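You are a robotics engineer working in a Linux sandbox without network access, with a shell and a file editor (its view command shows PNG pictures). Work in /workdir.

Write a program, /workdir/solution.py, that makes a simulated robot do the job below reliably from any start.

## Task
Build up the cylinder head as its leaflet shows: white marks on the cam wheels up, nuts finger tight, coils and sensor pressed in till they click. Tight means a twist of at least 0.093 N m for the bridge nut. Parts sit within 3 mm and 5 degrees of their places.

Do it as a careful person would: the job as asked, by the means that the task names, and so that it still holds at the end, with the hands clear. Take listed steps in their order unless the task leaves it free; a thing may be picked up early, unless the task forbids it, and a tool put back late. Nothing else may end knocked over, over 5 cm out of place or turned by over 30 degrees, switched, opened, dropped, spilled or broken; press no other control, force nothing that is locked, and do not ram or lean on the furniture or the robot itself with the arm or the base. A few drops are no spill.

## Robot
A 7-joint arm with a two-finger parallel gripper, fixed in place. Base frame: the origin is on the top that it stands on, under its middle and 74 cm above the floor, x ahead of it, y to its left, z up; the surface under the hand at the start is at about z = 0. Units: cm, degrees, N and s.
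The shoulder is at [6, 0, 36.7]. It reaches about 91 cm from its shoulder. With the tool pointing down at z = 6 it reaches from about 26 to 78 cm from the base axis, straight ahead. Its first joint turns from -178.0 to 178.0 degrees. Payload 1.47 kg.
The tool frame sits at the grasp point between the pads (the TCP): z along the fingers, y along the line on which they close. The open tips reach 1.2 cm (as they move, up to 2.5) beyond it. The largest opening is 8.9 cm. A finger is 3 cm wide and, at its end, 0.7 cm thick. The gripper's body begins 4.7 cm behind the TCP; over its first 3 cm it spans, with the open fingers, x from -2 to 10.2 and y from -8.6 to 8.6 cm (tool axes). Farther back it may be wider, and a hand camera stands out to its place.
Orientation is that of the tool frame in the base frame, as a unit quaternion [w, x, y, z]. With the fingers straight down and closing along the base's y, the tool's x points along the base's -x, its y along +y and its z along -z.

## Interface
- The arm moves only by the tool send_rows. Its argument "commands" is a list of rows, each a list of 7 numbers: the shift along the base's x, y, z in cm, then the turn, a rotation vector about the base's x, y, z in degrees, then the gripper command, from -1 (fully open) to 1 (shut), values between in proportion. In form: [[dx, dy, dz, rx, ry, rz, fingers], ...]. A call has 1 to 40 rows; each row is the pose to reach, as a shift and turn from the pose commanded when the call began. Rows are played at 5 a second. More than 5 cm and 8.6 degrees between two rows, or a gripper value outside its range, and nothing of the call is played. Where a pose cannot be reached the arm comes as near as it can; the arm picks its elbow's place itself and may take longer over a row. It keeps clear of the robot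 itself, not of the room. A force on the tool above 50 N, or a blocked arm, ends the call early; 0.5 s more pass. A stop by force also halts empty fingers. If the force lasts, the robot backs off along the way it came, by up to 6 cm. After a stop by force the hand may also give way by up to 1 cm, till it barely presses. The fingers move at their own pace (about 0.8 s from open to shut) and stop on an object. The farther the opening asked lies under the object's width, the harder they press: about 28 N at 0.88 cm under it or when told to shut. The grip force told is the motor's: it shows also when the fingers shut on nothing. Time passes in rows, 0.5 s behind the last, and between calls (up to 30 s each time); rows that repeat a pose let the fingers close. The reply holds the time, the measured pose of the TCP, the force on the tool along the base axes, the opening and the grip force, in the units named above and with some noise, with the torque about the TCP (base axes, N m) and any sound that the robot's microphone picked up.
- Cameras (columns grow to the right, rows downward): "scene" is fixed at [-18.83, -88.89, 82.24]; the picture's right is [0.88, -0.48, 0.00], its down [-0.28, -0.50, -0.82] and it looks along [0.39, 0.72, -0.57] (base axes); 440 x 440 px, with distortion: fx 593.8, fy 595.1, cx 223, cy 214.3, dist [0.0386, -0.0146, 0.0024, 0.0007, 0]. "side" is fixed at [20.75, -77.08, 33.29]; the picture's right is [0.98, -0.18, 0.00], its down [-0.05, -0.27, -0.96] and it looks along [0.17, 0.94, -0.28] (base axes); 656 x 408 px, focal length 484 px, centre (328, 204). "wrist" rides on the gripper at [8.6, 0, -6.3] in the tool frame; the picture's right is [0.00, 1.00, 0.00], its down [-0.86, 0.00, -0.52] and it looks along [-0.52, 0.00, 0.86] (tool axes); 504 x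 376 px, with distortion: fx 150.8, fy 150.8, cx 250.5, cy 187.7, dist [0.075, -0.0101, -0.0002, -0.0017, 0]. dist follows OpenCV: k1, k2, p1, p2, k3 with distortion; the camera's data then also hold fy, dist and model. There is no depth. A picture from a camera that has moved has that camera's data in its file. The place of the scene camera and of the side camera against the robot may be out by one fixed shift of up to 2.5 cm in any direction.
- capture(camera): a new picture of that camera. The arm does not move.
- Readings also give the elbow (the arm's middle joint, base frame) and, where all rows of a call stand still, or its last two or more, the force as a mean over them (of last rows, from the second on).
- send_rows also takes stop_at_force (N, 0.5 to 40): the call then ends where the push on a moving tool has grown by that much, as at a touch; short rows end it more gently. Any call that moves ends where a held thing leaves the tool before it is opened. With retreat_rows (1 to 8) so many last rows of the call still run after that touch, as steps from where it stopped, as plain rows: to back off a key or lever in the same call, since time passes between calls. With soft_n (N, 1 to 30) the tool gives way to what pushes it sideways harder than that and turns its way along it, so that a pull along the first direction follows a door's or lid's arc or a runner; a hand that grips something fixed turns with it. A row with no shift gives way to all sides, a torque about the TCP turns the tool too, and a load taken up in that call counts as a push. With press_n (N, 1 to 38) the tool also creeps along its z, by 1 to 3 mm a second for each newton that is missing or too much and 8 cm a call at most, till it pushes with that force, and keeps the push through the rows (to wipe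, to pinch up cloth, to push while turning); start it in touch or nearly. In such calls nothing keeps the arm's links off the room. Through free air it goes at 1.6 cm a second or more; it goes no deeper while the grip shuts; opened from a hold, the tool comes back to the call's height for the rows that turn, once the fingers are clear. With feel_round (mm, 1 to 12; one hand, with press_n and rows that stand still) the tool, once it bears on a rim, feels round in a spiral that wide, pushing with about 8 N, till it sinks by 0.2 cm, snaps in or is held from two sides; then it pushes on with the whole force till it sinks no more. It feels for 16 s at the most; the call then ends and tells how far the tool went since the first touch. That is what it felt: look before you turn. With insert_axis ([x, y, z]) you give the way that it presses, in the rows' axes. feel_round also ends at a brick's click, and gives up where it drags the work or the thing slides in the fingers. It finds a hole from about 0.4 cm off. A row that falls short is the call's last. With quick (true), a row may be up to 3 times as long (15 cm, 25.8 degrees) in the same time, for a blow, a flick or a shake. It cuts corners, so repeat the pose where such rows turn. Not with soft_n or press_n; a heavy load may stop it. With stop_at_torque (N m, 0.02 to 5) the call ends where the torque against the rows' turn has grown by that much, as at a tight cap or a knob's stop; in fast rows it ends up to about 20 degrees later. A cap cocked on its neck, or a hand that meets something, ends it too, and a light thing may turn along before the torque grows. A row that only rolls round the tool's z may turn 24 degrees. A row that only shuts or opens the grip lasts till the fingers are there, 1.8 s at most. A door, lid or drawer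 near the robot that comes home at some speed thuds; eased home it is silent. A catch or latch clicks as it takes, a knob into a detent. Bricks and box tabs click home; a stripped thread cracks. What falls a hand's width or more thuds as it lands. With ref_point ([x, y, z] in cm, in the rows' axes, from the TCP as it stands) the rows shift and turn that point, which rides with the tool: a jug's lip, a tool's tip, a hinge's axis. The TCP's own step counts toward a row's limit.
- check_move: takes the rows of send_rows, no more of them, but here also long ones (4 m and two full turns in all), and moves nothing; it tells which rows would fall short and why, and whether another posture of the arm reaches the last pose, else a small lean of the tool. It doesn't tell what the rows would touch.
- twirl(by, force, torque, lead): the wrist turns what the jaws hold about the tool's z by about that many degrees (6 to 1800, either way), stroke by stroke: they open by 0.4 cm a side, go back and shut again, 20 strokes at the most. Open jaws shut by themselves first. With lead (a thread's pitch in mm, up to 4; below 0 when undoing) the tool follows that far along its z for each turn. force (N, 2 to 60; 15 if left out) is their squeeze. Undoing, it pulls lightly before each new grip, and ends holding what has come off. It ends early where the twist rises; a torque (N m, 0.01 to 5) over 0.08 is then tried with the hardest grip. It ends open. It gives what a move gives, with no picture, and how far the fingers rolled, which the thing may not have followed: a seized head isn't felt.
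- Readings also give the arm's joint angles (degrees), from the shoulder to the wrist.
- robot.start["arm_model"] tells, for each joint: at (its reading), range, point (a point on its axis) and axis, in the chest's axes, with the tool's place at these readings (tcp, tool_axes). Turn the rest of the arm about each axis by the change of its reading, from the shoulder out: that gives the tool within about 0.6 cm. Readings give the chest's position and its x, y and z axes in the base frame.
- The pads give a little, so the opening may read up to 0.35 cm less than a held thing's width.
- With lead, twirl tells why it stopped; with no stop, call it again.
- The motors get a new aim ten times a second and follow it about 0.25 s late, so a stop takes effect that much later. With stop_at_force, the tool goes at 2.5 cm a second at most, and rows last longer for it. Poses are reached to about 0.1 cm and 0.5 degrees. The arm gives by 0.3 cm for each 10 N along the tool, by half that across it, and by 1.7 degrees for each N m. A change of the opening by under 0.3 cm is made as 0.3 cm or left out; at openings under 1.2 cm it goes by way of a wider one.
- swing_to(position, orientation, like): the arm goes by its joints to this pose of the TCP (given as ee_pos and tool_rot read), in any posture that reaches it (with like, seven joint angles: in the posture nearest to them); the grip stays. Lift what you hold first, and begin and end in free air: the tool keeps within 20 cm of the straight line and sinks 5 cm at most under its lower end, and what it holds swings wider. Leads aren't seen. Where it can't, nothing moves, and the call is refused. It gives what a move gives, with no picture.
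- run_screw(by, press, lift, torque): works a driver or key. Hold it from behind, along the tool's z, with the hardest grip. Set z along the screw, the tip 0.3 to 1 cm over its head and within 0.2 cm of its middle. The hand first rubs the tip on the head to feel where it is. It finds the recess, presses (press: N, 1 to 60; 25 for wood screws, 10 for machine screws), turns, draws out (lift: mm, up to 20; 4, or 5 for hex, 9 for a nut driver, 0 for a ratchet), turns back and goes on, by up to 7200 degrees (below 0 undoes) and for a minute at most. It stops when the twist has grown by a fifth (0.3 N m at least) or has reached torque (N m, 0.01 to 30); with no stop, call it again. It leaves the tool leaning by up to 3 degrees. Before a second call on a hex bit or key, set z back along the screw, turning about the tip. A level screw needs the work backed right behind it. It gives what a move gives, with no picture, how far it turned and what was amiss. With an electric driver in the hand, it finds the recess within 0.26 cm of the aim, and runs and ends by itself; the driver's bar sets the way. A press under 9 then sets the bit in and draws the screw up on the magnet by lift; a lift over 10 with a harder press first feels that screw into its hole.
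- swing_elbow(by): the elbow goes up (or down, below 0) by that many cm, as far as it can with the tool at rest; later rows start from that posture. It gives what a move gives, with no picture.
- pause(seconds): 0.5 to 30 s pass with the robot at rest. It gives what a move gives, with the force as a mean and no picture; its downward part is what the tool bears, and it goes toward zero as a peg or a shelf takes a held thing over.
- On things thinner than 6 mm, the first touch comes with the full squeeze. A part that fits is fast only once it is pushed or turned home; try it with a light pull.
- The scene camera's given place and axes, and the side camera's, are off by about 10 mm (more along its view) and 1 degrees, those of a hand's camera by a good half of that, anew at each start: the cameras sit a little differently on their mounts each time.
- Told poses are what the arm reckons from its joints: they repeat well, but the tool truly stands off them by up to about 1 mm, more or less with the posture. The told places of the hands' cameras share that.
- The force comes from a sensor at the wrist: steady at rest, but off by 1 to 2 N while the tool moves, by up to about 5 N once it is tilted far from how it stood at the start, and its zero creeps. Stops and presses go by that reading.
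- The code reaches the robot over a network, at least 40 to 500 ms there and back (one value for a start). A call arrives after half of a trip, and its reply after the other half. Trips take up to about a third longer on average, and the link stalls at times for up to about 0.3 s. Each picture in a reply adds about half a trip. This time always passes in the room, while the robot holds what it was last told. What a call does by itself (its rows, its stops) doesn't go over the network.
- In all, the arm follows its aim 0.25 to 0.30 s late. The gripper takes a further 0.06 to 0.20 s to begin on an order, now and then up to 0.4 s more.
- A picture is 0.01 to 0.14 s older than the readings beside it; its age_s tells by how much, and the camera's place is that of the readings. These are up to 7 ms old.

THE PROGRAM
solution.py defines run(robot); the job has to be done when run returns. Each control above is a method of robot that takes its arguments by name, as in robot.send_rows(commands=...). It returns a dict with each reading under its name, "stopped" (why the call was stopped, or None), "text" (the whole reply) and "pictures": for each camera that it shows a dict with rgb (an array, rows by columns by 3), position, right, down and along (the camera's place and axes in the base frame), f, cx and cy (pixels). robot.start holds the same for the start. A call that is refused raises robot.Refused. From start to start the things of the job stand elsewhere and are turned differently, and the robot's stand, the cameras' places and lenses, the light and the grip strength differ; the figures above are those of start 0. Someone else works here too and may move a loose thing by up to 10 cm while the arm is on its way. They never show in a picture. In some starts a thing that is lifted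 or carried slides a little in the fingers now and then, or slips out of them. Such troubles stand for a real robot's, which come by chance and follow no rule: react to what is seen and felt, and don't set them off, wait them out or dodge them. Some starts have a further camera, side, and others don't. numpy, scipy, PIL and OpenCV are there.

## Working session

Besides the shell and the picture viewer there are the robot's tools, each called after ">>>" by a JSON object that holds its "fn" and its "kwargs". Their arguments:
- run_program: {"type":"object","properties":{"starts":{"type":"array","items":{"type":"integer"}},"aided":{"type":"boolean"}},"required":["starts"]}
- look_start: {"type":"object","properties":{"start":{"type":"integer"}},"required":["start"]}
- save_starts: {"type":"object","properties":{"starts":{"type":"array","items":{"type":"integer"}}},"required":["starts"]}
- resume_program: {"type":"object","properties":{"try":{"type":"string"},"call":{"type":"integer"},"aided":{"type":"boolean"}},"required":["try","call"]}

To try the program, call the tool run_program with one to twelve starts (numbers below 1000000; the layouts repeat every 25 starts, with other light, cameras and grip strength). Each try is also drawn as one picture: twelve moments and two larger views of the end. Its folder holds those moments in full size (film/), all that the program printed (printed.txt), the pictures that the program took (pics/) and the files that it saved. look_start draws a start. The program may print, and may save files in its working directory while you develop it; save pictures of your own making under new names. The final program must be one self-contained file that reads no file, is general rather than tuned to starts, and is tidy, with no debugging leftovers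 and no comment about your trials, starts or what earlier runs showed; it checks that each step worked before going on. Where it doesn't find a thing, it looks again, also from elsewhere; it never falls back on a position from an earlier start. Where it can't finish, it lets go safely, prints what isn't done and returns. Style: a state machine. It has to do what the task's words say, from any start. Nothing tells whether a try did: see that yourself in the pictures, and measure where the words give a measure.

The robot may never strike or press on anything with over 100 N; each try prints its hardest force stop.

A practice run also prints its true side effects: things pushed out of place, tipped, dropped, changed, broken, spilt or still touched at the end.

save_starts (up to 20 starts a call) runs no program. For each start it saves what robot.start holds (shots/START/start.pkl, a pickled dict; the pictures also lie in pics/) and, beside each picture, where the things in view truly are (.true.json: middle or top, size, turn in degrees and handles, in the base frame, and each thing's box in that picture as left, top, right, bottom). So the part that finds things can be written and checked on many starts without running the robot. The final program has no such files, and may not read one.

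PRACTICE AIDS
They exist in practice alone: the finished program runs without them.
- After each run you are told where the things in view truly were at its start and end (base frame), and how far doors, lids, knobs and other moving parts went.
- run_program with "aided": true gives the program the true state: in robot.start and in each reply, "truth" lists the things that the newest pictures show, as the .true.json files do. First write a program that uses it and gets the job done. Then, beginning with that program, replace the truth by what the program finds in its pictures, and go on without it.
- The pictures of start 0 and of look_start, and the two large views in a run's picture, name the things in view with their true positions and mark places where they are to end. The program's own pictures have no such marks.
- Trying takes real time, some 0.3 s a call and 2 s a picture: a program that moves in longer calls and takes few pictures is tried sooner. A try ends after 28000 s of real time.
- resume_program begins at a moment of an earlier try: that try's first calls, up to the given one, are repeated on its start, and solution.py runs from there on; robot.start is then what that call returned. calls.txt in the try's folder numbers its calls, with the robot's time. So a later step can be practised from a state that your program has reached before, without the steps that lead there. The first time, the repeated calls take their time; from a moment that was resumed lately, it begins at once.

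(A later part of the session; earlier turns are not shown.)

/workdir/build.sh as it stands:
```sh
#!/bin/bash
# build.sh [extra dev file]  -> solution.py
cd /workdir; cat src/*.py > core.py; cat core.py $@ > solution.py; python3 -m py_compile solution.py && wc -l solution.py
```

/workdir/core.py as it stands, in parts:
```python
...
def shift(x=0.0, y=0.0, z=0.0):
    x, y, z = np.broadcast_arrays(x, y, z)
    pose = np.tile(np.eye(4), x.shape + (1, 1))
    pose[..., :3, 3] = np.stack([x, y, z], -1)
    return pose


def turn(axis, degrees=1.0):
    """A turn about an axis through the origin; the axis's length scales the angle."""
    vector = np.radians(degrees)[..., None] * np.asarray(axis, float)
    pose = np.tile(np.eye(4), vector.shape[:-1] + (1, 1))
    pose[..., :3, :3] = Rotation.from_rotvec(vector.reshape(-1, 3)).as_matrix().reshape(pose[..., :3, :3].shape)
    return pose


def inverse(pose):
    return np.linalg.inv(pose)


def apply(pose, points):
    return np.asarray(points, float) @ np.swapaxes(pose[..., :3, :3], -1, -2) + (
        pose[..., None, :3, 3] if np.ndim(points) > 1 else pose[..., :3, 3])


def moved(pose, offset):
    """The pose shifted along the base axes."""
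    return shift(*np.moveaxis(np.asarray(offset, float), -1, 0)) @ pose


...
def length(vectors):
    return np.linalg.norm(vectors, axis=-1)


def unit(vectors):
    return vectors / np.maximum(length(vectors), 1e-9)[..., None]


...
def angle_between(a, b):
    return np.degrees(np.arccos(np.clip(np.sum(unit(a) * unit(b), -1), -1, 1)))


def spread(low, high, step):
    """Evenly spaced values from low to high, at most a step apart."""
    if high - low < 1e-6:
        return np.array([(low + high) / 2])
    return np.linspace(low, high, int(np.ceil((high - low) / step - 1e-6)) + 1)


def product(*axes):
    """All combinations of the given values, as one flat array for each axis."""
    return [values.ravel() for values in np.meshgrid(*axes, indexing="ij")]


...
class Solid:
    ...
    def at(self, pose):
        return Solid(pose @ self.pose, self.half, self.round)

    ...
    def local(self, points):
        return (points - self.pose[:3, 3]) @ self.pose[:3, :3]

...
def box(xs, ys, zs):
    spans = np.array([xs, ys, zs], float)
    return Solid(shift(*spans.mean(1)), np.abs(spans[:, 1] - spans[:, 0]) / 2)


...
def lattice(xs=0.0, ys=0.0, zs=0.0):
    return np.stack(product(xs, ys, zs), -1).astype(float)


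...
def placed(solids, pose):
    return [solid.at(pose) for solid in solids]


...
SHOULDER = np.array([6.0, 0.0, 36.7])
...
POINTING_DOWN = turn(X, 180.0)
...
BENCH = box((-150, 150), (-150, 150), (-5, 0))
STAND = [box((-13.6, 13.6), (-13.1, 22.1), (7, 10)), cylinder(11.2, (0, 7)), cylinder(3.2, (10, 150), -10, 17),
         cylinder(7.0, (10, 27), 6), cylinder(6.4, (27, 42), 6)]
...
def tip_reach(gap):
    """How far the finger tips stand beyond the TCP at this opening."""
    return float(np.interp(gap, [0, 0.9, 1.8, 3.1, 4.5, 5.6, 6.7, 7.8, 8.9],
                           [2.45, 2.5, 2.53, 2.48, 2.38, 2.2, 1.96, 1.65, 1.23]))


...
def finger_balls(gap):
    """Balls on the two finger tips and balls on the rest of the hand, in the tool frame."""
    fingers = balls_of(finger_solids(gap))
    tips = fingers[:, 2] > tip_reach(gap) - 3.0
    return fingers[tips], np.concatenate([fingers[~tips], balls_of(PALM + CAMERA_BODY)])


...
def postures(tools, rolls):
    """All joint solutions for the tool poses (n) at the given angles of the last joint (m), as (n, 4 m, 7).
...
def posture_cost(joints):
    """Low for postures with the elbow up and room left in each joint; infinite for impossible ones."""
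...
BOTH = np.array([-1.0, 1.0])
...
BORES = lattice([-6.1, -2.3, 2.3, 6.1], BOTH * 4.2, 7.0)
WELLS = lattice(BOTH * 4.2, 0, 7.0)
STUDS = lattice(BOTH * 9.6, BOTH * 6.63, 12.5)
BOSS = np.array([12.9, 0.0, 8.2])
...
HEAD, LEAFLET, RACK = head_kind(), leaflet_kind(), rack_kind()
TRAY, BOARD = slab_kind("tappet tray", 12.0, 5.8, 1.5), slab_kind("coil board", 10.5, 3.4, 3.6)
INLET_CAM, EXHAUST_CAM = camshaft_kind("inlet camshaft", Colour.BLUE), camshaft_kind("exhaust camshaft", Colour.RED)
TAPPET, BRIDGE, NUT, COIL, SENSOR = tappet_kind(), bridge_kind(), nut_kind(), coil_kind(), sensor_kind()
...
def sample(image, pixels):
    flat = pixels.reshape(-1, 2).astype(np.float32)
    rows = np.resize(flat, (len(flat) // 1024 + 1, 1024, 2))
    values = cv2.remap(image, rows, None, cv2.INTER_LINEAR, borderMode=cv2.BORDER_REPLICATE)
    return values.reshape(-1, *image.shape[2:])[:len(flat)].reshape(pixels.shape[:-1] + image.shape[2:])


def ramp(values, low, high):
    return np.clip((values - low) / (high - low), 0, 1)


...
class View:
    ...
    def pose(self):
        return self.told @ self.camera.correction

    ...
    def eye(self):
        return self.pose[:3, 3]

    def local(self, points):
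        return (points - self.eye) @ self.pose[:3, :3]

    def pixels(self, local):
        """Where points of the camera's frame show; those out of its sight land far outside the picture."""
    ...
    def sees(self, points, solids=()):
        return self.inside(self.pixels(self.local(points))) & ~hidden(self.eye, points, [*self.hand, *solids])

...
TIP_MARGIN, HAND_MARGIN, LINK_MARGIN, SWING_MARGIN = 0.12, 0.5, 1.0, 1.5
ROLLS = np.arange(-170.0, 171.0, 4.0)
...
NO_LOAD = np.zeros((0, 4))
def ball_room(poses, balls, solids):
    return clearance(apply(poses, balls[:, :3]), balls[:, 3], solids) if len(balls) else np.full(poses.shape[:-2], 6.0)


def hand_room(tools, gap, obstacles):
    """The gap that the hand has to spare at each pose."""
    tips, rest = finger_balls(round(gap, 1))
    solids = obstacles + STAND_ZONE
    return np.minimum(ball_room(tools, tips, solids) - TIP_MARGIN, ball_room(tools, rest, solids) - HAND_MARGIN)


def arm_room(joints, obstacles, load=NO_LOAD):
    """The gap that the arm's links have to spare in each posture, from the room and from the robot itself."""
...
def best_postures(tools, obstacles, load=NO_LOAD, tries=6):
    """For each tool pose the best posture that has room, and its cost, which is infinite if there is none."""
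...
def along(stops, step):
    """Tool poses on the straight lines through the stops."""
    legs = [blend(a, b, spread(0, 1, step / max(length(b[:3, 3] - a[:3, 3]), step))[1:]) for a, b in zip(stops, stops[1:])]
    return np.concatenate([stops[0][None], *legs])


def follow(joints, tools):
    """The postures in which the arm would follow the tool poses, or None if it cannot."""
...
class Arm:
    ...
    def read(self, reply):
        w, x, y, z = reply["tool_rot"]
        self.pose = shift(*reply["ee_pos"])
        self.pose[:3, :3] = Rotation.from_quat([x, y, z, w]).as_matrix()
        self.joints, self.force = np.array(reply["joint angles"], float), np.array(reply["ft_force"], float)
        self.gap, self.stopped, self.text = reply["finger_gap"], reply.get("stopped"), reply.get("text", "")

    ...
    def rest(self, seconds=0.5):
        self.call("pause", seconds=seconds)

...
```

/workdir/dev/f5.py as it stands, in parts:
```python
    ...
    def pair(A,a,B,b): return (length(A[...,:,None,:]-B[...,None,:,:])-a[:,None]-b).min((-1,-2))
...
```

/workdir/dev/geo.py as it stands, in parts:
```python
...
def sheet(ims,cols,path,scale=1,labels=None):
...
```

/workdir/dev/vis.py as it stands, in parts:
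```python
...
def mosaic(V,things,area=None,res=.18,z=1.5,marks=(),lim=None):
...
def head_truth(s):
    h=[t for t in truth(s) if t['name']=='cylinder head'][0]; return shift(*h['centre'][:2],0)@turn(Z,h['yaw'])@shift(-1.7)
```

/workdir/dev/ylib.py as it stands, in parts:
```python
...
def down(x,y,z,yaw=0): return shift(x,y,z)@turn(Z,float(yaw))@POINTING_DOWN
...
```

```bash
cd /workdir && cat > src/62_grips.py <<'E'


# ---------------------------------------------------------------------------------------------------------
# Ways to hold the parts
# ---------------------------------------------------------------------------------------------------------

PAD_HALF_WIDTH, PAD_LENGTH = 1.55, 3.4
SPINS = turn(Z, np.arange(0.0, 360.0, 15.0))
ENDS = turn(Z, [0.0, 180.0])


@dataclass(eq=False)
class Grip:
    """The tool's pose in a part's frame, the part's width there, and whether it can be fitted while held so."""
    tool: np.ndarray
    width: float
    cost: float = 0.0
    fits: bool = True


@dataclass
class Section:
    """A piece of a part that the pads can take, along the z axis of `frame`.

    A slant of 0 points the tool down that axis, one of 90 across it. The pads end `reach` beyond the axis, and
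    their lowest corner is `floor` high on it. `weight` acts at the height `balance`.
    """
    width: float
    span: tuple
    slants: tuple
    reaches: tuple
    floors: tuple
    weight: float
    balance: float
    frames: tuple = (np.eye(4),)

    def grips(self):
        tip, axis = tip_reach(self.width), lattice(0, 0, spread(*self.span, 0.05))
        for slant, reach, floor in itertools.product(self.slants, self.reaches, self.floors):
            tool = turn(Y, -float(slant)) @ POINTING_DOWN
            corners = apply(tool, lattice(BOTH * PAD_HALF_WIDTH, 0, tip))
            tool = moved(tool, [reach - corners[:, 0].max(), 0, floor - corners[:, 2].min()])
            x, _, z = apply(inverse(tool), axis).T
            depth = np.minimum.reduce([PAD_HALF_WIDTH - np.abs(x), tip - z, z - tip + PAD_LENGTH])
            hold = 0.05 * ramp(depth, 0.0, 0.7).sum()
            strain = self.weight * abs(axis[np.argmax(depth), 2] - self.balance) / max(hold, 0.01)
            if hold > 0.2 and strain < 14:
                cost = 0.5 / hold + 0.06 * strain - 0.1 * depth.max()
                yield from (Grip(frame @ tool @ end, self.width, cost) for frame in self.frames for end in ENDS)


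def shaft_frames(spins, height=0.0):
    """Frames whose z axis is a part's x axis, and whose x axis points down at a spin of 0."""
    return shift(z=height) @ turn(X, np.asarray(spins, float)) @ turn(Y, 90.0)


ALL_SLANTS = np.arange(0, 181, 15)
CAM_SECTIONS = [Section(2.04, (0.4, 3.75), (82, 90, 98), (1.0,), (0.35, 0.53, 0.7), 6.7, -1.7, shaft_frames(np.arange(0, 360, 15)))]
SECTIONS = {
    TAPPET: [Section(2.8, (0, 2.6), ALL_SLANTS, (1.15, 1.55, 2.1), (0.3, 1.25), 0.8, 1.3)],
    INLET_CAM: CAM_SECTIONS, EXHAUST_CAM: CAM_SECTIONS,
    BRIDGE: [Section(2.0, (-7.3, 7.3), ALL_SLANTS[:7], (0.75, 1.55), np.arange(-7.55, 6.5), 1.4, 0.0, shaft_frames([0, 90, 180, 270], 1.05))],
    NUT: [Section(1.4, (0.25, 1.3), ALL_SLANTS, (0.55, 1.0, 1.55, 2.1), (0.42,), 0.1, 0.6)],
    COIL: [Section(3.0, (9.75, 12.45), ALL_SLANTS[:10], (0.9, 1.25, 1.55, 2.1), (8.8, 9.5, 10.3), 1.9, 7.5),
           Section(2.0, (2.6, 9.75), ALL_SLANTS[2:11], (0.85,), (3.5, 5.0, 6.3), 1.9, 7.5)],
    SENSOR: [Section(2.6, (2.4, 4.3), ALL_SLANTS[:10], (0.7, 1.05, 1.55, 2.1), (1.5, 2.0, 2.5), 0.3, 3.0)],
}


def symmetries(kind):
    return SPINS if kind.is_round else ENDS if kind is BRIDGE else ENDS[:1]


def can_fit(kind, tool):
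    """Whether a part held so can be fitted: a nut has to be on the tool's axis, a bridge held near its middle."""
    slant, middle = angle_between(tool[:3, 2], -Z), apply(inverse(tool), kind.middle)
    if kind is NUT:
        return slant < 6 and abs(middle[0]) < 0.35
    return kind is not BRIDGE or slant < 35 and abs(middle[0]) < 2.5


@lru_cache(maxsize=None)
def grips_of(kind):
    """The grips in which nothing but the pads touches the part."""
    found = []
    for section in SECTIONS[kind]:
        grips, balls = list(section.grips()), np.concatenate(finger_balls(round(section.width + 0.4, 1)))
        room = ball_room(np.array([grip.tool for grip in grips]), balls, kind.solids)
        found += [replace(grip, fits=can_fit(kind, grip.tool)) for grip, gap in zip(grips, room) if gap > 0.05]
    return found


# ---------------------------------------------------------------------------------------------------------
# Ways for the hand to a part's place and away from it
# ---------------------------------------------------------------------------------------------------------

WIDE, NARROW = 1.8, 0.8
HOVER_HEIGHT = 17.5
STEEPEST_LEAN = 78.0


@dataclass
class Lane:
    """Straight lines from a place up to where the arm can swing, and the arm's posture up there."""
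    stops: list
    joints: np.ndarray


@dataclass
class Way:
    """Where the part and the tool are at a place, how far the fingers open there, and the lanes of the empty
    and the loaded hand."""
    part: np.ndarray
    tool: np.ndarray
    opening: float
    empty: Lane
    loaded: Lane
    cost: float


def load_of(kind, grip):
    """The balls of a held part in the tool frame."""
    return np.c_[apply(inverse(grip.tool), kind.balls[:, :3]), kind.balls[:, 3]]


def lean_cost(tools):
    return 0.8 * (angle_between(tools[..., :3, 2], -Z) / 45) ** 2


class Place:
    """A pose at which a part is picked up or put down. It has to rise by `lift` before it can move sideways."""

    def __init__(self, kind, pose, obstacles, lift=0.7):
        self.kind, self.pose, self.obstacles, self.lift = kind, pose, obstacles, lift
        self.own, self.ways = placed(kind.solids, pose), {}

    def choices(self, grip):
        """Those of the part's like poses at which the tool points downward and its tips are above the bench."""
        parts = self.pose @ symmetries(self.kind)
        tools = parts @ grip.tool
        corners = apply(tools, lattice(BOTH * PAD_HALF_WIDTH, BOTH * (grip.width / 2 + 1.1), tip_reach(grip.width)))
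        return parts[(angle_between(tools[:, :3, 2], -Z) < STEEPEST_LEAN) & (corners[..., 2].min(1) > TIP_MARGIN)]

    def least_cost(self, grip):
        return lean_cost(self.choices(grip) @ grip.tool).min(initial=np.inf)

    def way(self, grip):
        """The best way to the place with that grip, or None."""
        if grip not in self.ways:
            self.ways[grip] = next(self.find_ways(grip), None)
        return self.ways[grip]

    def find_ways(self, grip):
        parts = self.choices(grip)
        if not len(parts):
            return
        tools, load = parts @ grip.tool, load_of(self.kind, grip)
        wide, narrow, shut = (hand_room(tools, grip.width + extra, self.obstacles) for extra in (WIDE, NARROW, 0.0))
        free = np.flatnonzero((np.minimum(narrow, shut) > 0) & (hand_room(tools, grip.width + NARROW, [BENCH]) > 0))
        if not len(free):
            return
        joints, costs = best_postures(tools[free], self.obstacles + [BENCH], load)
        costs += lean_cost(tools[free]) + 0.5 * np.maximum(1 - np.minimum(narrow, shut)[free], 0) + 0.3 * (wide[free] < 0.3)
        for k in np.argsort(costs)[:min(np.isfinite(costs).sum(), 5)]:
            tool, opening = tools[free[k]], grip.width + (WIDE if wide[free[k]] > 0.3 else NARROW)
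            empty = self.lane(tool, joints[k], opening, NO_LOAD)
            loaded = empty and self.lane(tool, joints[k], grip.width, load)
            if loaded:
                yield Way(parts[free[k]], tool, opening, empty, loaded, costs[k])

    def lane(self, tool, joints, gap, load):
        """A free lane from the tool's pose upward, or None. The empty hand would rather back along its fingers."""
        back, start = -tool[:3, 2], moved(tool, self.lift * Z * bool(len(load)))
        outward = unit((tool[:3, 3] - SHOULDER) * [1, 1, 0])
        exits = [8 * back, 3 * Z, 9 * unit(back * [1, 1, 0]), 4 * back + 6 * outward]
        balls = np.concatenate([*finger_balls(round(gap, 1)), load])
        for way_out in ([exits[1], exits[0], *exits[2:]] if len(load) else exits):
            stops = [tool, start, moved(start, way_out)]
            lowest = np.min(apply(stops[-1], balls[:, :3])[:, 2] - balls[:, 3])
            stops.append(moved(stops[-1], max(HOVER_HEIGHT - lowest, 0.5) * Z))
            tools = along(stops, 1.2)
            if (hand_room(tools, gap, self.obstacles + [BENCH]).min() > -0.03
                    and (len(load) or hand_room(tools, gap, self.own).min() > -TIP_MARGIN)
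                    and ball_room(along(stops[1:], 1.2), load, self.obstacles + STAND).min() > -0.2):
                track = follow(joints, along(stops, 3.0))
                if track is not None and arm_room(track, self.obstacles + [BENCH], load).min() > 0:
                    return Lane([stop for stop, before in zip(stops[1:], stops) if not np.allclose(stop, before)], track[-1])
        return None


def best_grip(start, end, grips):
    """The grip that serves both places best, and its cost; None and infinity if none does."""
    bounds = np.array([grip.cost + start.least_cost(grip) for grip in grips])
    bounds += [end.least_cost(grip) if np.isfinite(bound) else 0.0 for grip, bound in zip(grips, bounds)]
    best, best_cost = None, np.inf
    for k in np.argsort(bounds):
        if bounds[k] + 1.2 >= best_cost:
            break
        grip = grips[k]
        if start.way(grip) and end.way(grip):
            cost = grip.cost + start.way(grip).cost + end.way(grip).cost
            best, best_cost = min((best, best_cost), (grip, cost), key=lambda pair: pair[1])
    return best, best_cost
E
python3 - <<'E'
p='/workdir/src/20_robot.py'; s=open(p).read()
s=s.replace('''    return fingers[tips], np.concatenate''','''    corners = lattice(BOTH * 1.55, np.outer(BOTH, gap / 2 + np.array([0, 0.7])).ravel(), tip_reach(gap))
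    return np.r_[fingers[tips], np.c_[corners, np.zeros(8)]], np.concatenate''')
open(p,'w').write(s)
E
cat > dev/p1.py <<'E'
from vis import *
def seats(H):
    S={TAPPET:[H@shift(x,y,6.0) for x,y,z in BORES],INLET_CAM:[H@shift(-2.05,-4.2,9.6)],EXHAUST_CAM:[H@shift(-2.05,4.2,9.6)],
       BRIDGE:[H@shift(x,0,9.6)@turn(Z,90.) for x in BOTH*9.6],NUT:[H@shift(x,y,11.7) for x,y,z in STUDS],COIL:[H@shift(x,y,3.0) for x,y,z in WELLS],SENSOR:[H@shift(BOSS[0],0,6.6)]}
    return S
LIFT={TAPPET:1.5,INLET_CAM:3.5,EXHAUST_CAM:3.5,BRIDGE:3.5,NUT:1.5,COIL:10,SENSOR:2.5}
def describe(g,a,b):
    f=lambda w:f"lean{angle_between(w.tool[:3,2],-Z):.0f} c{w.cost:.1f}"
    return f"g{g.cost:.1f} {f(a.way(g))} > {f(b.way(g))}"
def test(s):
    V,T,area=load(s); L,H=T[:2]; 
    if length(H.pose[:3,3]-head_truth(s)[:3,3])>1: H.pose=head_truth(s)
    wall=box((-40,-18.5),(-150,150),(0,150)).at(L.pose); out=[]; t0=time.process_time(); worst=0
    for kind,SS in seats(H.pose).items():
        for seat in SS:
            loose=[t for t in T if t.kind is kind and not getattr(t,'done',0)]
            t=min(loose,key=lambda t:length(t.middle-[40,0,0])); obst=[wall]+[x for o in T if o is not t for x in o.solids]
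            t1=time.process_time()
            A=Place(kind,t.pose,obst,max(t.rest.enclosed-t.pose[2,3],0)+(2.5 if 'cam' in kind.name else .7)); B=Place(kind,seat,obst,LIFT[kind])
            g,c=best_grip(A,B,[g for g in grips_of(kind) if g.fits]); dt=time.process_time()-t1
            if g is None:
                ga=sorted([(g.cost+A.way(g).cost,i) for i,g in enumerate(grips_of(kind)) if A.way(g)]); gb=[g for g in grips_of(kind) if g.fits and B.way(g)]
                out.append(f"  {kind.name} {t.middle.round(0)} NONE src {len(ga)} seat {len(gb)} "+(f"best {ga[0][0]:.1f} lean {angle_between(A.way(grips_of(kind)[ga[0][1]]).tool[:3,2],-Z):.0f}" if ga else '')+f" {dt:.1f}s")
            elif c>LIM or dt>4: out.append(f"  {kind.name} {t.middle.round(0)} {c:.1f} {describe(g,A,B)} {dt:.1f}s")
            t.pose=seat if kind is not TAPPET else moved(seat,-.6*Z); t.done=1
    print(s,f'{time.process_time()-t0:.0f}s'); print('\n'.join(out),flush=True)
if __name__=='__main__':
    LIM=float(sys.argv[1])
    for s in map(int,sys.argv[2:]): test(s)
E
./build.sh; export OMP_NUM_THREADS=1; python3 -c "
import sys,time; sys.path.insert(0,'.')
from core import *
for k in SECTIONS:
    t=time.time(); G=grips_of(k); print(k.name,len(G),sum(g.fits for g in G),round(min(g.cost for g in G),2),round(time.time()-t,2))
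"; python3 dev/p1.py 0 0
```

```text
1429 solution.py
tappet 144 144 0.04 0.02
inlet camshaft 48 48 0.82 0.08
exhaust camshaft 48 48 0.82 0.07
bridge 1206 64 0.05 0.15
nut 64 2 0.3 0.01
coil 274 274 0.17 0.04
sensor 228 228 0.1 0.03
0 16s
  tappet [43.  1.  1.] 1.2 g0.4 lean0 c0.0 > lean0 c0.8 0.7s
  tappet [34. -4.  1.] 1.2 g0.4 lean0 c0.0 > lean0 c0.7 0.6s
  tappet [29.  2.  1.] 1.7 g0.4 lean0 c0.5 > lean0 c0.8 1.1s
  tappet [ 35. -16.   1.] 1.2 g0.4 lean0 c0.0 > lean0 c0.7 0.6s
  tappet [57. -5.  1.] 2.1 g0.6 lean15 c0.5 > lean15 c1.0 0.4s
  tappet [ 22. -22.   2.] 1.3 g0.4 lean0 c0.2 > lean0 c0.7 0.2s
  tappet [ 28. -31.   1.] 1.8 g0.6 lean15 c0.1 > lean15 c1.0 1.0s
  tappet [ 22. -33.   1.] 1.2 g0.4 lean0 c0.0 > lean0 c0.7 0.5s
  inlet camshaft [31. 57.  4.] 1.7 g0.8 lean2 c0.4 > lean0 c0.5 0.1s
  exhaust camshaft [40. 59.  4.] 2.1 g0.8 lean14 c0.2 > lean15 c1.0 0.3s
  bridge [16. 38.  1.] 1.7 g0.4 lean15 c0.7 > lean15 c0.6 1.0s
  bridge [16. 51.  1.] 1.3 g0.2 lean0 c0.1 > lean0 c1.1 0.2s
  nut [52. -6.  0.] 1.7 g0.8 lean0 c0.4 > lean0 c0.4 0.1s
  nut [ 51. -17.   0.] 1.5 g0.8 lean0 c0.3 > lean0 c0.4 0.1s
  nut [45. 19.  0.] 2.9 g0.8 lean0 c0.0 > lean0 c2.1 0.2s
  nut [ 15. -24.   0.] 1.2 g0.8 lean0 c0.0 > lean0 c0.4 0.1s
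  coil [41.  7.  1.] 4.8 g0.5 lean12 c1.2 > lean75 c3.1 1.3s
  coil [ 57. -16.   7.] 0.2 g0.2 lean0 c0.0 > lean0 c0.0 0.1s
  sensor [ 44. -27.   1.] NONE src 20 seat 108 best 0.2 lean 1 0.2s
```

```bash
cd /workdir && export OMP_NUM_THREADS=1 OPENBLAS_NUM_THREADS=1; (python3 dev/p1.py 4.5 1 2 3 4 5 6 7 8 9 10 11 12 > /tmp/a.txt 2>&1 & python3 dev/p1.py 4.5 13 14 15 16 17 18 19 20 21 22 23 24 > /tmp/b.txt 2>&1; wait); cat /tmp/a.txt /tmp/b.txt | sed 's/  */ /g; s/\. / /g; s/\.\]/]/' | grep -v '^$'
```

```text
1 11s
 bridge [ 8 26 1] NONE src 0 seat 16 0.3s
 nut [ 59 -24 0] NONE src 2 seat 2 best 2.6 lean 15 0.0s
2 27s
 bridge [18 12 1] NONE src 0 seat 16 0.4s
 nut [ 84 -12 0] NONE src 3 seat 2 best 2.5 lean 45 0.0s
 coil [45 14 1] NONE src 2 seat 136 best 2.7 lean 33 0.7s
3 26s
 bridge [21 38 1] NONE src 17 seat 14 best 1.3 lean 15 0.4s
 coil [ 41 -32 1] NONE src 28 seat 137 best 0.3 lean 2 1.0s
4 17s
 exhaust camshaft [55 58 2] NONE src 0 seat 4 0.0s
 sensor [38 -6 1] NONE src 0 seat 109 0.4s
5 22s
 exhaust camshaft [43 69 4] NONE src 6 seat 4 best 2.0 lean 35 0.3s
 nut [36 -5 0] NONE src 0 seat 2 0.0s
 nut [60 5 0] NONE src 5 seat 2 best 2.0 lean 0 0.0s
 sensor [34 -6 1] NONE src 14 seat 103 best 0.9 lean 0 0.4s
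6 15s
 bridge [33 25 1] NONE src 9 seat 16 best 0.9 lean 15 0.4s
7 13s
 tappet [49 40 1] NONE src 0 seat 19 1.0s
8 20s
 nut [44 -8 0] NONE src 5 seat 2 best 1.6 lean 0 0.0s
 nut [ 36 -10 0] NONE src 13 seat 0 best 0.8 lean 0 0.5s
 sensor [ 33 -23 1] NONE src 32 seat 110 best 0.2 lean 1 1.1s
9 35s
 tappet [15 9 1] NONE src 7 seat 24 best 2.6 lean 30 1.6s
 nut [ 8 -21 0] NONE src 6 seat 2 best 1.6 lean 0 0.2s
 coil [42 8 1] NONE src 20 seat 125 best 0.2 lean 3 1.2s
 sensor [19 13 1] NONE src 0 seat 106 0.6s
10 42s
 inlet camshaft [70 41 2] NONE src 0 seat 6 0.0s
 exhaust camshaft [82 29 4] NONE src 0 seat 6 0.1s
 coil [56 2 1] NONE src 46 seat 137 best 0.2 lean 3 1.5s
 coil [ 46 -18 1] NONE src 4 seat 132 best 0.6 lean 1 0.6s
 sensor [ 24 -26 1] 5.3 g1.0 lean48 c2.2 > lean45 c2.0 2.6s
11 39s
 bridge [25 25 1] NONE src 2 seat 10 best 3.3 lean 45 0.3s
 nut [43 4 0] NONE src 0 seat 2 0.0s
 nut [ 50 -28 0] NONE src 11 seat 0 best 0.8 lean 0 0.1s
 coil [41 5 0] NONE src 0 seat 135 0.0s
 sensor [ 38 -33 1] NONE src 0 seat 92 0.0s
12 29s
 inlet camshaft [36 69 4] NONE src 0 seat 3 0.2s
 exhaust camshaft [44 66 4] NONE src 0 seat 4 0.1s
 nut [59 5 0] NONE src 3 seat 2 best 3.1 lean 45 0.0s
 coil [42 21 1] NONE src 11 seat 133 best 0.3 lean 3 0.6s
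 sensor [48 0 1] NONE src 0 seat 103 0.3s
13 33s
 bridge [16 12 1] NONE src 0 seat 14 0.4s
 coil [ 55 -39 1] NONE src 23 seat 135 best 0.2 lean 3 0.5s
 sensor [ 28 -35 2] NONE src 0 seat 109 0.8s
14 18s
 sensor [30 12 1] NONE src 22 seat 103 best 0.2 lean 1 0.6s
15 24s
 coil [21 -6 1] NONE src 15 seat 137 best 0.8 lean 18 0.7s
16 14s
 nut [26 -4 0] NONE src 6 seat 2 best 1.7 lean 0 0.3s
 sensor [ 50 -24 1] 6.5 g2.2 lean45 c2.2 > lean45 c2.1 1.7s
17 38s
 bridge [16 25 1] NONE src 0 seat 16 0.3s
 coil [ 52 -22 1] NONE src 28 seat 136 best 0.2 lean 1 0.9s
 coil [ 58 -18 1] NONE src 3 seat 134 best 2.0 lean 13 0.4s
18 25s
 bridge [ 5 23 1] NONE src 0 seat 16 0.2s
 nut [ 26 -32 0] NONE src 13 seat 0 best 0.8 lean 0 0.5s
 coil [ 57 -31 1] NONE src 26 seat 136 best 0.2 lean 2 0.4s
19 29s
 exhaust camshaft [47 66 4] NONE src 0 seat 5 0.1s
 coil [60 -7 1] NONE src 25 seat 134 best 0.3 lean 3 0.3s
 sensor [42 9 1] NONE src 0 seat 107 0.4s
20 23s
 exhaust camshaft [55 57 2] NONE src 0 seat 5 0.0s
 bridge [31 36 1] NONE src 3 seat 12 best 4.0 lean 60 0.3s
 coil [50 -7 1] NONE src 2 seat 136 best 2.0 lean 23 0.5s
21 46s
 nut [15 3 0] NONE src 2 seat 2 best 4.4 lean 60 0.0s
 coil [44 5 1] NONE src 40 seat 137 best 0.3 lean 3 0.9s
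 coil [ 6 -22 1] NONE src 44 seat 133 best 0.3 lean 3 0.5s
 sensor [ 49 -18 1] NONE src 0 seat 102 0.1s
22 19s
 sensor [ 24 -44 1] NONE src 0 seat 77 0.1s
23 34s
 exhaust camshaft [52 48 2] NONE src 2 seat 4 best 1.1 lean 13 0.2s
 nut [39 -2 0] NONE src 3 seat 2 best 3.8 lean 45 0.1s
 nut [23 -7 0] NONE src 5 seat 2 best 2.0 lean 15 0.3s
 nut [20 -1 0] NONE src 5 seat 2 best 3.4 lean 15 0.2s
 coil [ 53 -27 1] NONE src 48 seat 136 best 0.2 lean 3 0.6s
 sensor [ 32 -18 2] NONE src 14 seat 108 best 1.4 lean 19 0.3s
24 20s
 coil [47 -5 1] NONE src 0 seat 132 0.4s
```

```bash
cd /workdir && cat > dev/p2.py <<'E'
from vis import *
from collections import Counter
def why(A,names):
    C=Counter(); best={}
    for g in grips_of(A.kind):
        parts=A.choices(g)
        if not len(parts): continue
        tools=parts@g.tool
        R={n:np.minimum(*(hand_room(tools,g.width+e,s) if n=='stand' else np.minimum(*(ball_room(tools,b,s)-m for b,m in zip(finger_balls(round(g.width+e,1)),(TIP_MARGIN,HAND_MARGIN)))) for e in (NARROW,0))) for n,s in names.items()}
        M=np.array(list(R.values())); room=M.min(0)
        for k in range(len(tools)):
            if room[k]<0:
                n=list(R)[M[:,k].argmin()]; C[n]+=1; best[n]=max(best.get(n,-9),room[k])
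        free=np.flatnonzero(room>0)
        if len(free):
            load=load_of(A.kind,g); J,c=best_postures(tools[free],A.obstacles+[BENCH],load); ik=np.isfinite(posture_cost(postures(tools[free],ROLLS))).any(1)
            C['ik']+=(~ik).sum(); C['arm']+=(ik&~np.isfinite(c)).sum()
            for k in np.flatnonzero(np.isfinite(c))[:2]:
                C['ok' if A.lane(tools[free[k]],J[k],g.width+NARROW,NO_LOAD) and A.lane(tools[free[k]],J[k],g.width,load) else 'lane']+=1
    return ' '.join(f"{n}:{c}"+(f"({best[n]:.2f})" if n in best else '') for n,c in C.items() if c)
def place(s,x,y):
    V,T,area=load(s); L,H=T[:2]; t=min(T[5:],key=lambda t:length(t.middle[:2]-[x,y]))
    wall=box((-40,-18.5),(-150,150),(0,150)).at(L.pose); names={'wall':[wall],'bench':[BENCH],'stand':[]}
    for i,o in enumerate(T):
        if o is not t and (o.kind in (HEAD,LEAFLET,TRAY,BOARD,RACK) or list(SECTIONS).index(o.kind)>=list(SECTIONS).index(t.kind)) and length(o.middle-t.middle)<50: names[o.kind.name[:6]+str(i)]=o.solids
    obst=[x for n,v in names.items() if n!='bench' for x in v]
    return V,T,t,Place(t.kind,t.pose,obst,max(t.rest.enclosed-t.pose[2,3],0)+(2.5 if 'cam' in t.kind.name else .7)),names
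if __name__=='__main__':
    ims=[]
    for a in sys.argv[1:]:
        s,x,y=map(int,a.split(',')); V,T,t,A,names=place(s,x,y)
        print(a,t.kind.name,'z',t.middle[2].round(1),why(A,names)); r=22 if 'cam' in t.kind.name else 15
        ims.append(cv2.resize(mosaic(V,T,None,res=r/150,lim=(t.middle[:2]-r,t.middle[:2]+r)),(300,300)))
    sheet(ims,5,'v/a.png',labels=sys.argv[1:])
E
export OMP_NUM_THREADS=1; python3 dev/p2.py 1,8,26 2,18,12 13,16,12 17,16,25 18,5,23 4,38,-6 9,19,13 12,48,0 13,28,-35 19,42,9 21,49,-18 22,24,-44 5,36,-5 24,47,-5 4,55,58 10,70,41 10,82,29 12,36,69 19,47,66 20,55,57
```

```text
1,8,26 bridge z 1.0 bench:39(-0.26) stand:223(-0.06) camsha4:1(-1.50) lane:1 ok:4
2,18,12 bridge z 1.0 cylind1:102(-1.21) stand:156(-1.05) bench:10(-3.52)
13,16,12 bridge z 1.1 cylind1:50(-1.24) bench:18(-1.24) stand:200(-1.31)
17,16,25 bridge z 1.0 bench:27(-3.27) cylind1:102(-0.06) stand:139(-0.25)
18,5,23 bridge z 1.0 stand:242(-1.80) bench:11(-3.27) cylind1:15(-2.24)
4,38,-6 sensor z 1.3 bench:12(-2.86) leafle0:13(-0.96) coil b3:68(-0.80) tappet2:3(-1.90)
9,19,13 sensor z 1.5 bench:17(-2.10) cylind1:97(-0.23) tappet2:2(-0.45) stand:46(-1.94)
12,48,0 sensor z 1.2 bench:11(-2.38) coil b3:63(-1.00)
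13,28,-35 sensor z 2.2 bench:51(-2.11) tappet2:340(-0.13) cylind1:26(-0.74) coil b3:13(-0.82)
19,42,9 sensor z 1.2 bench:12(-3.24) tappet2:11(-1.48) coil b3:56(-1.07) leafle0:17(-1.55)
21,49,-18 sensor z 1.2 bench:13(-1.64) coil b3:53(-0.75)
22,24,-44 sensor z 1.1 bench:7(-0.99) coil b3:37(-0.77)
5,36,-5 nut z 0.4 sensor7:302(-0.04) tappet2:36(-1.64) coil8:2(-0.89) coil b3:66(-1.02) bench:122(-1.12)
24,47,-5 coil z 1.4 bench:19(-2.34) coil b3:157(-0.59) leafle0:4(-1.17)
4,55,58 exhaust camshaft z 2.2 ik:4 wall:2(-0.55)
10,70,41 inlet camshaft z 2.3 ik:6
10,82,29 exhaust camshaft z 4.1 ik:18 leafle0:1(-1.54) bench:1(-0.31)
12,36,69 inlet camshaft z 4.0 ik:12 bridge11:4(-0.91) exhaus6:6(-1.19)
19,47,66 exhaust camshaft z 4.0 ik:18 bench:2(-0.33)
20,55,57 exhaust camshaft z 2.4 ik:6 wall:2(-0.95)
```

View /workdir/v/a.png

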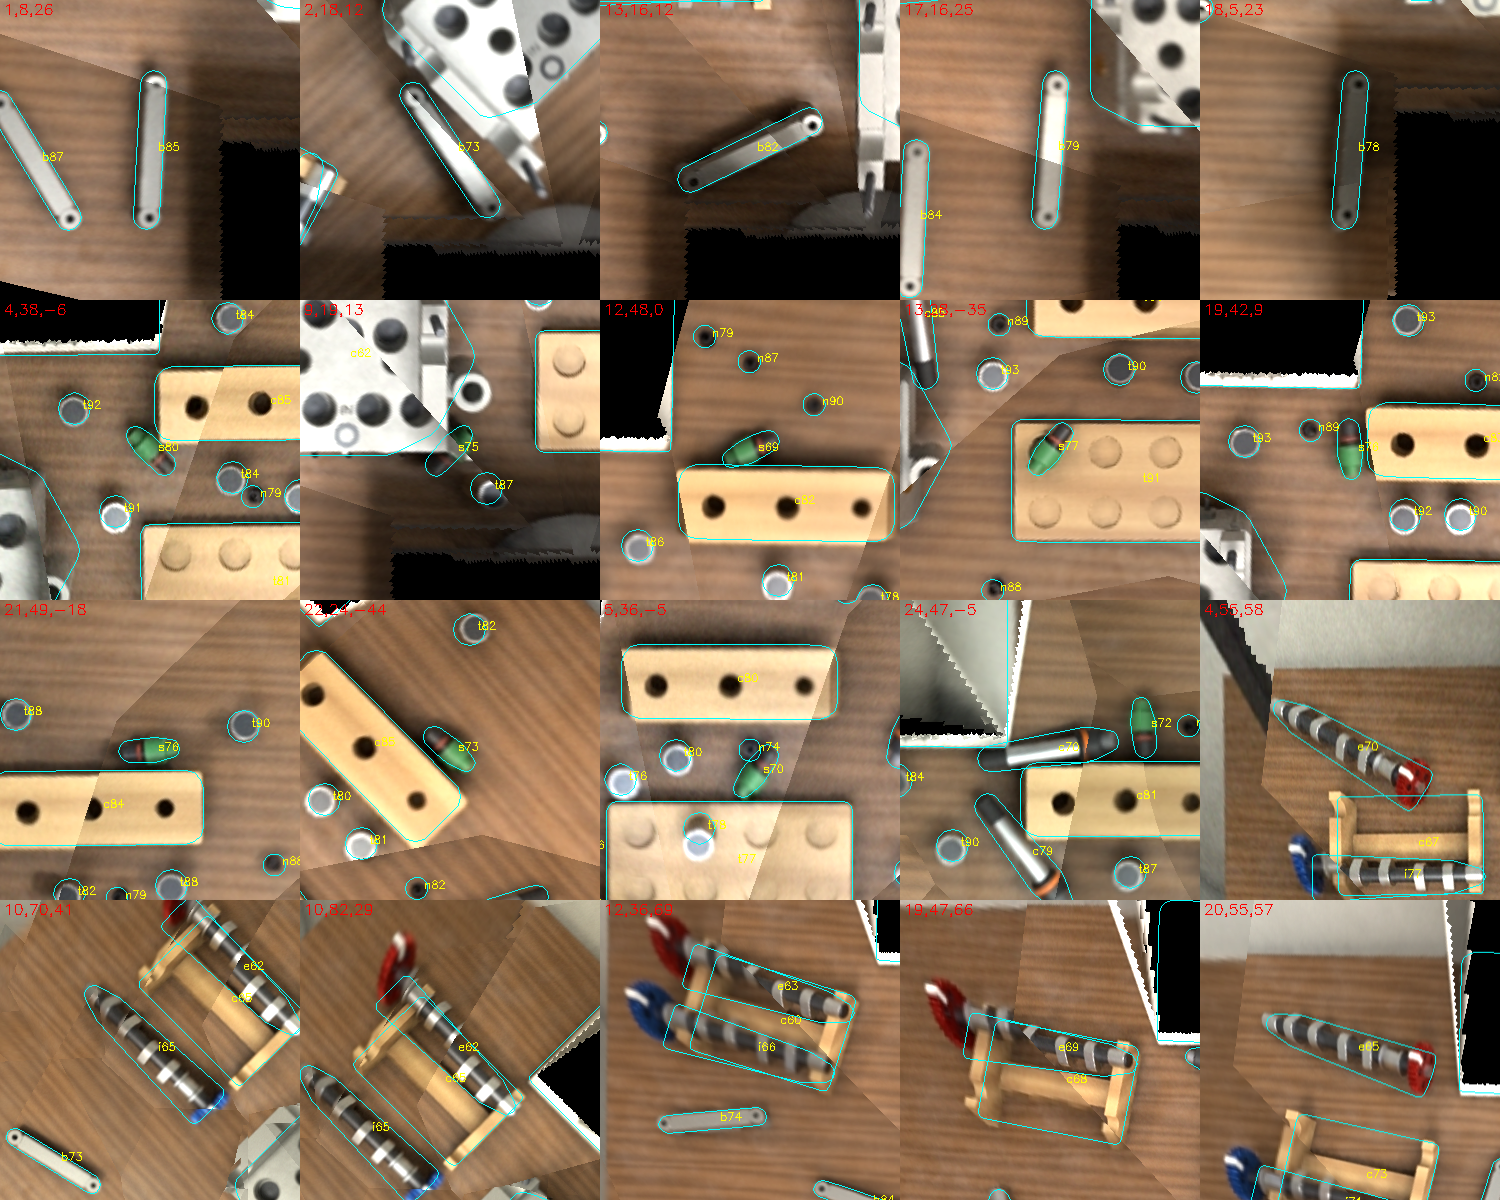

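```bash
cd /workdir && cat > dev/p3.py <<'E'
from vis import *
for s in range(25):
    H=head_truth(s); P=apply(H,STUDS); r=length(P[:,:2]-[6,0]); k=r.argmin()
    if r[k]>21: continue
    tools=shift(*P[k][:2],14.65)@SPINS@POINTING_DOWN
    J=postures(tools,ROLLS); c=posture_cost(J); hr=hand_room(tools,2.2,[]); J2,c2=best_postures(tools,[BENCH])
    allr=np.array([np.where(np.isfinite(c[i]),arm_room(np.nan_to_num(J[i]),[BENCH]),-9).max() for i in range(24)])
    print(s,P[k][:2].round(1),'r',r[k].round(1),'hand',''.join('+' if x>0 else '.' for x in hr),'ik',''.join('+' if x else '.' for x in np.isfinite(c).any(1)),'best',''.join('+' if x else '.' for x in np.isfinite(c2)),'any',''.join('+' if x>0 else '.' for x in allr),allr.max().round(1), J2[c2.argmin()].round(0))
E
export OMP_NUM_THREADS=1; python3 dev/p3.py; python3 - <<'E'
import sys; sys.path.insert(0,'/workdir/dev')
from vis import *
ims=[]
for s in (24,26,37,14):
    V,T,a=load(s)
    for t in T:
        if 'shaft' in t.kind.name and 'rack' not in t.kind.name:
            v=min(V,key=lambda v:length(v.eye-t.middle)*(1+3*length((v.eye-t.middle)[:2])/v.eye[2])+100*(1-v.sees(apply(t.pose,lattice([-12,0,12]))).mean()))
            P=apply(t.pose,lattice(np.arange(-14,14,.04),np.arange(4,-4,-.04))); im=sample(v.rgb,v.pixels(v.local(P))).reshape(700,200,3).transpose(1,0,2).copy()
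            im[100,::6]=(255,255,0); ims.append(im)
sheet(ims,2,'/workdir/v/a.png')
E
```

```text
0 [21.4 10.4] r 18.6 hand ++++++++++++++..++++++++ ik ++++++++++++++++++++++++ best ++++..++++++++++++++++++ any ++++++++++++++++++++++++ 5.0 [105.  -9. -64. 157. 163. -28. 102.]
1 [24.9 -3.8] r 19.3 hand ++++++++++++++++++++++++ ik ++++++++++++++++++++++++ best ++...++++.+++.+++.++++++ any ++++++++++++++++++++++++ 5.0 [ 67.  -9. -72. 155. 163. -28. -94.]
2 [22.4  7.8] r 18.2 hand +++++++++++++..+++++++++ ik ++++++++++++++++++++++++ best ++.....+++++++++++++++++ any ++++++++++++++++++++++++ 5.0 [ 93.  -9. -60. 158. 163. -28.  18.]
3 [19.2 10.8] r 17.1 hand +++++++++++++....+++++++ ik ++++++++++++++++++++++++ best ++++...+++++++++++++++++ any ++++++++++++++++++++++++ 5.0 [ 98. -11. -51. 160. 162. -28. -42.]
4 [21.4  5.4] r 16.3 hand ++++++++++++....++++++++ ik ++++++++++++++++++++++++ best +++..+++++.+++.+++.+++++ any ++++++++++++++++++++++++ 4.7 [ 72. -11. -45. 161. 163. -28. -62.]
6 [21.4  0.4] r 15.4 hand ++++++++++.....+++++++++ ik ++++++++++++++++++++++++ best ++..++++++++++++++++++++ any ++++++++++++++++++++++++ 3.8 [ 49. -13. -40. 163. 163. -28. -94.]
7 [19.  10.5] r 16.7 hand +++++++++++++....+++++++ ik ++++++++++++++++++++++++ best +++...+++++.+++.+++.++++ any ++++++++++++++++++++++++ 5.0 [ 94. -11. -47. 161. 163. -28.  62.]
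8 [24.2  0.1] r 18.2 hand +++++++++++...++++++++++ ik ++++++++++++++++++++++++ best +...++++++++++++++++++++ any ++++++++++++++++++++++++ 5.0 [ 68.  -9. -61. 157. 163. -28.  98.]
11 [18.2 -2.1] r 12.4 hand ........................ ik ++++++++++++++++++++++++ best +..+++++++++++++++++++++ any ++++++++++++++++++++++++ 0.8 [ 28. -18. -28. 169. 162. -28. -58.]
13 [21.4 -0.4] r 15.4 hand ++++++++++.....+++++++++ ik ++++++++++++++++++++++++ best +...++++++++++++++++++++ any ++++++++++++++++++++++++ 3.8 [ 46. -13. -40. 163. 163. -28. -82.]
15 [20.9  3.1] r 15.2 hand +++++++++++.....++++++++ ik ++++++++++++++++++++++++ best ++...+++++++++++++++++++ any ++++++++++++++++++++++++ 3.6 [ 58. -13. -38. 163. 163. -28. -54.]
16 [20.9 11.4] r 18.7 hand ++++++++++++++..++++++++ ik ++++++++++++++++++++++++ best +++++...++++.+++.+++.+++ any ++++++++++++++++++++++++ 5.0 [110.  -9. -66. 156. 163. -28.  30.]
17 [21.4  0.4] r 15.4 hand ++++++++++.....+++++++++ ik ++++++++++++++++++++++++ best ++..++++++++++++++++++++ any ++++++++++++++++++++++++ 3.8 [ 49. -13. -40. 163. 163. -28. -94.]
18 [23.4  1.4] r 17.5 hand +++++++++++...++++++++++ ik ++++++++++++++++++++++++ best ++...++++.+++.+++.++++++ any ++++++++++++++++++++++++ 5.0 [ 67. -10. -55. 159. 162. -28. -62.]
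20 [21.4 10.4] r 18.6 hand ++++++++++++++..++++++++ ik ++++++++++++++++++++++++ best ++++..++++++++++++++++++ any ++++++++++++++++++++++++ 5.0 [105.  -9. -64. 157. 163. -28. 102.]
21 [19.4 12. ] r 18.0 hand ++++++++++++++...+++++++ ik ++++++++++++++++++++++++ best ++++.....+++.+++.+++.+++ any ++++++++++++++++++++++++ 5.0 [ 108.  -10.  -59.  158.  163.  -28. -130.]
22 [22.7  1.2] r 16.7 hand +++++++++++....+++++++++ ik ++++++++++++++++++++++++ best ++..++++++++++++++++++++ any ++++++++++++++++++++++++ 5.0 [ 60. -11. -48. 160. 162. -28.  -2.]
```

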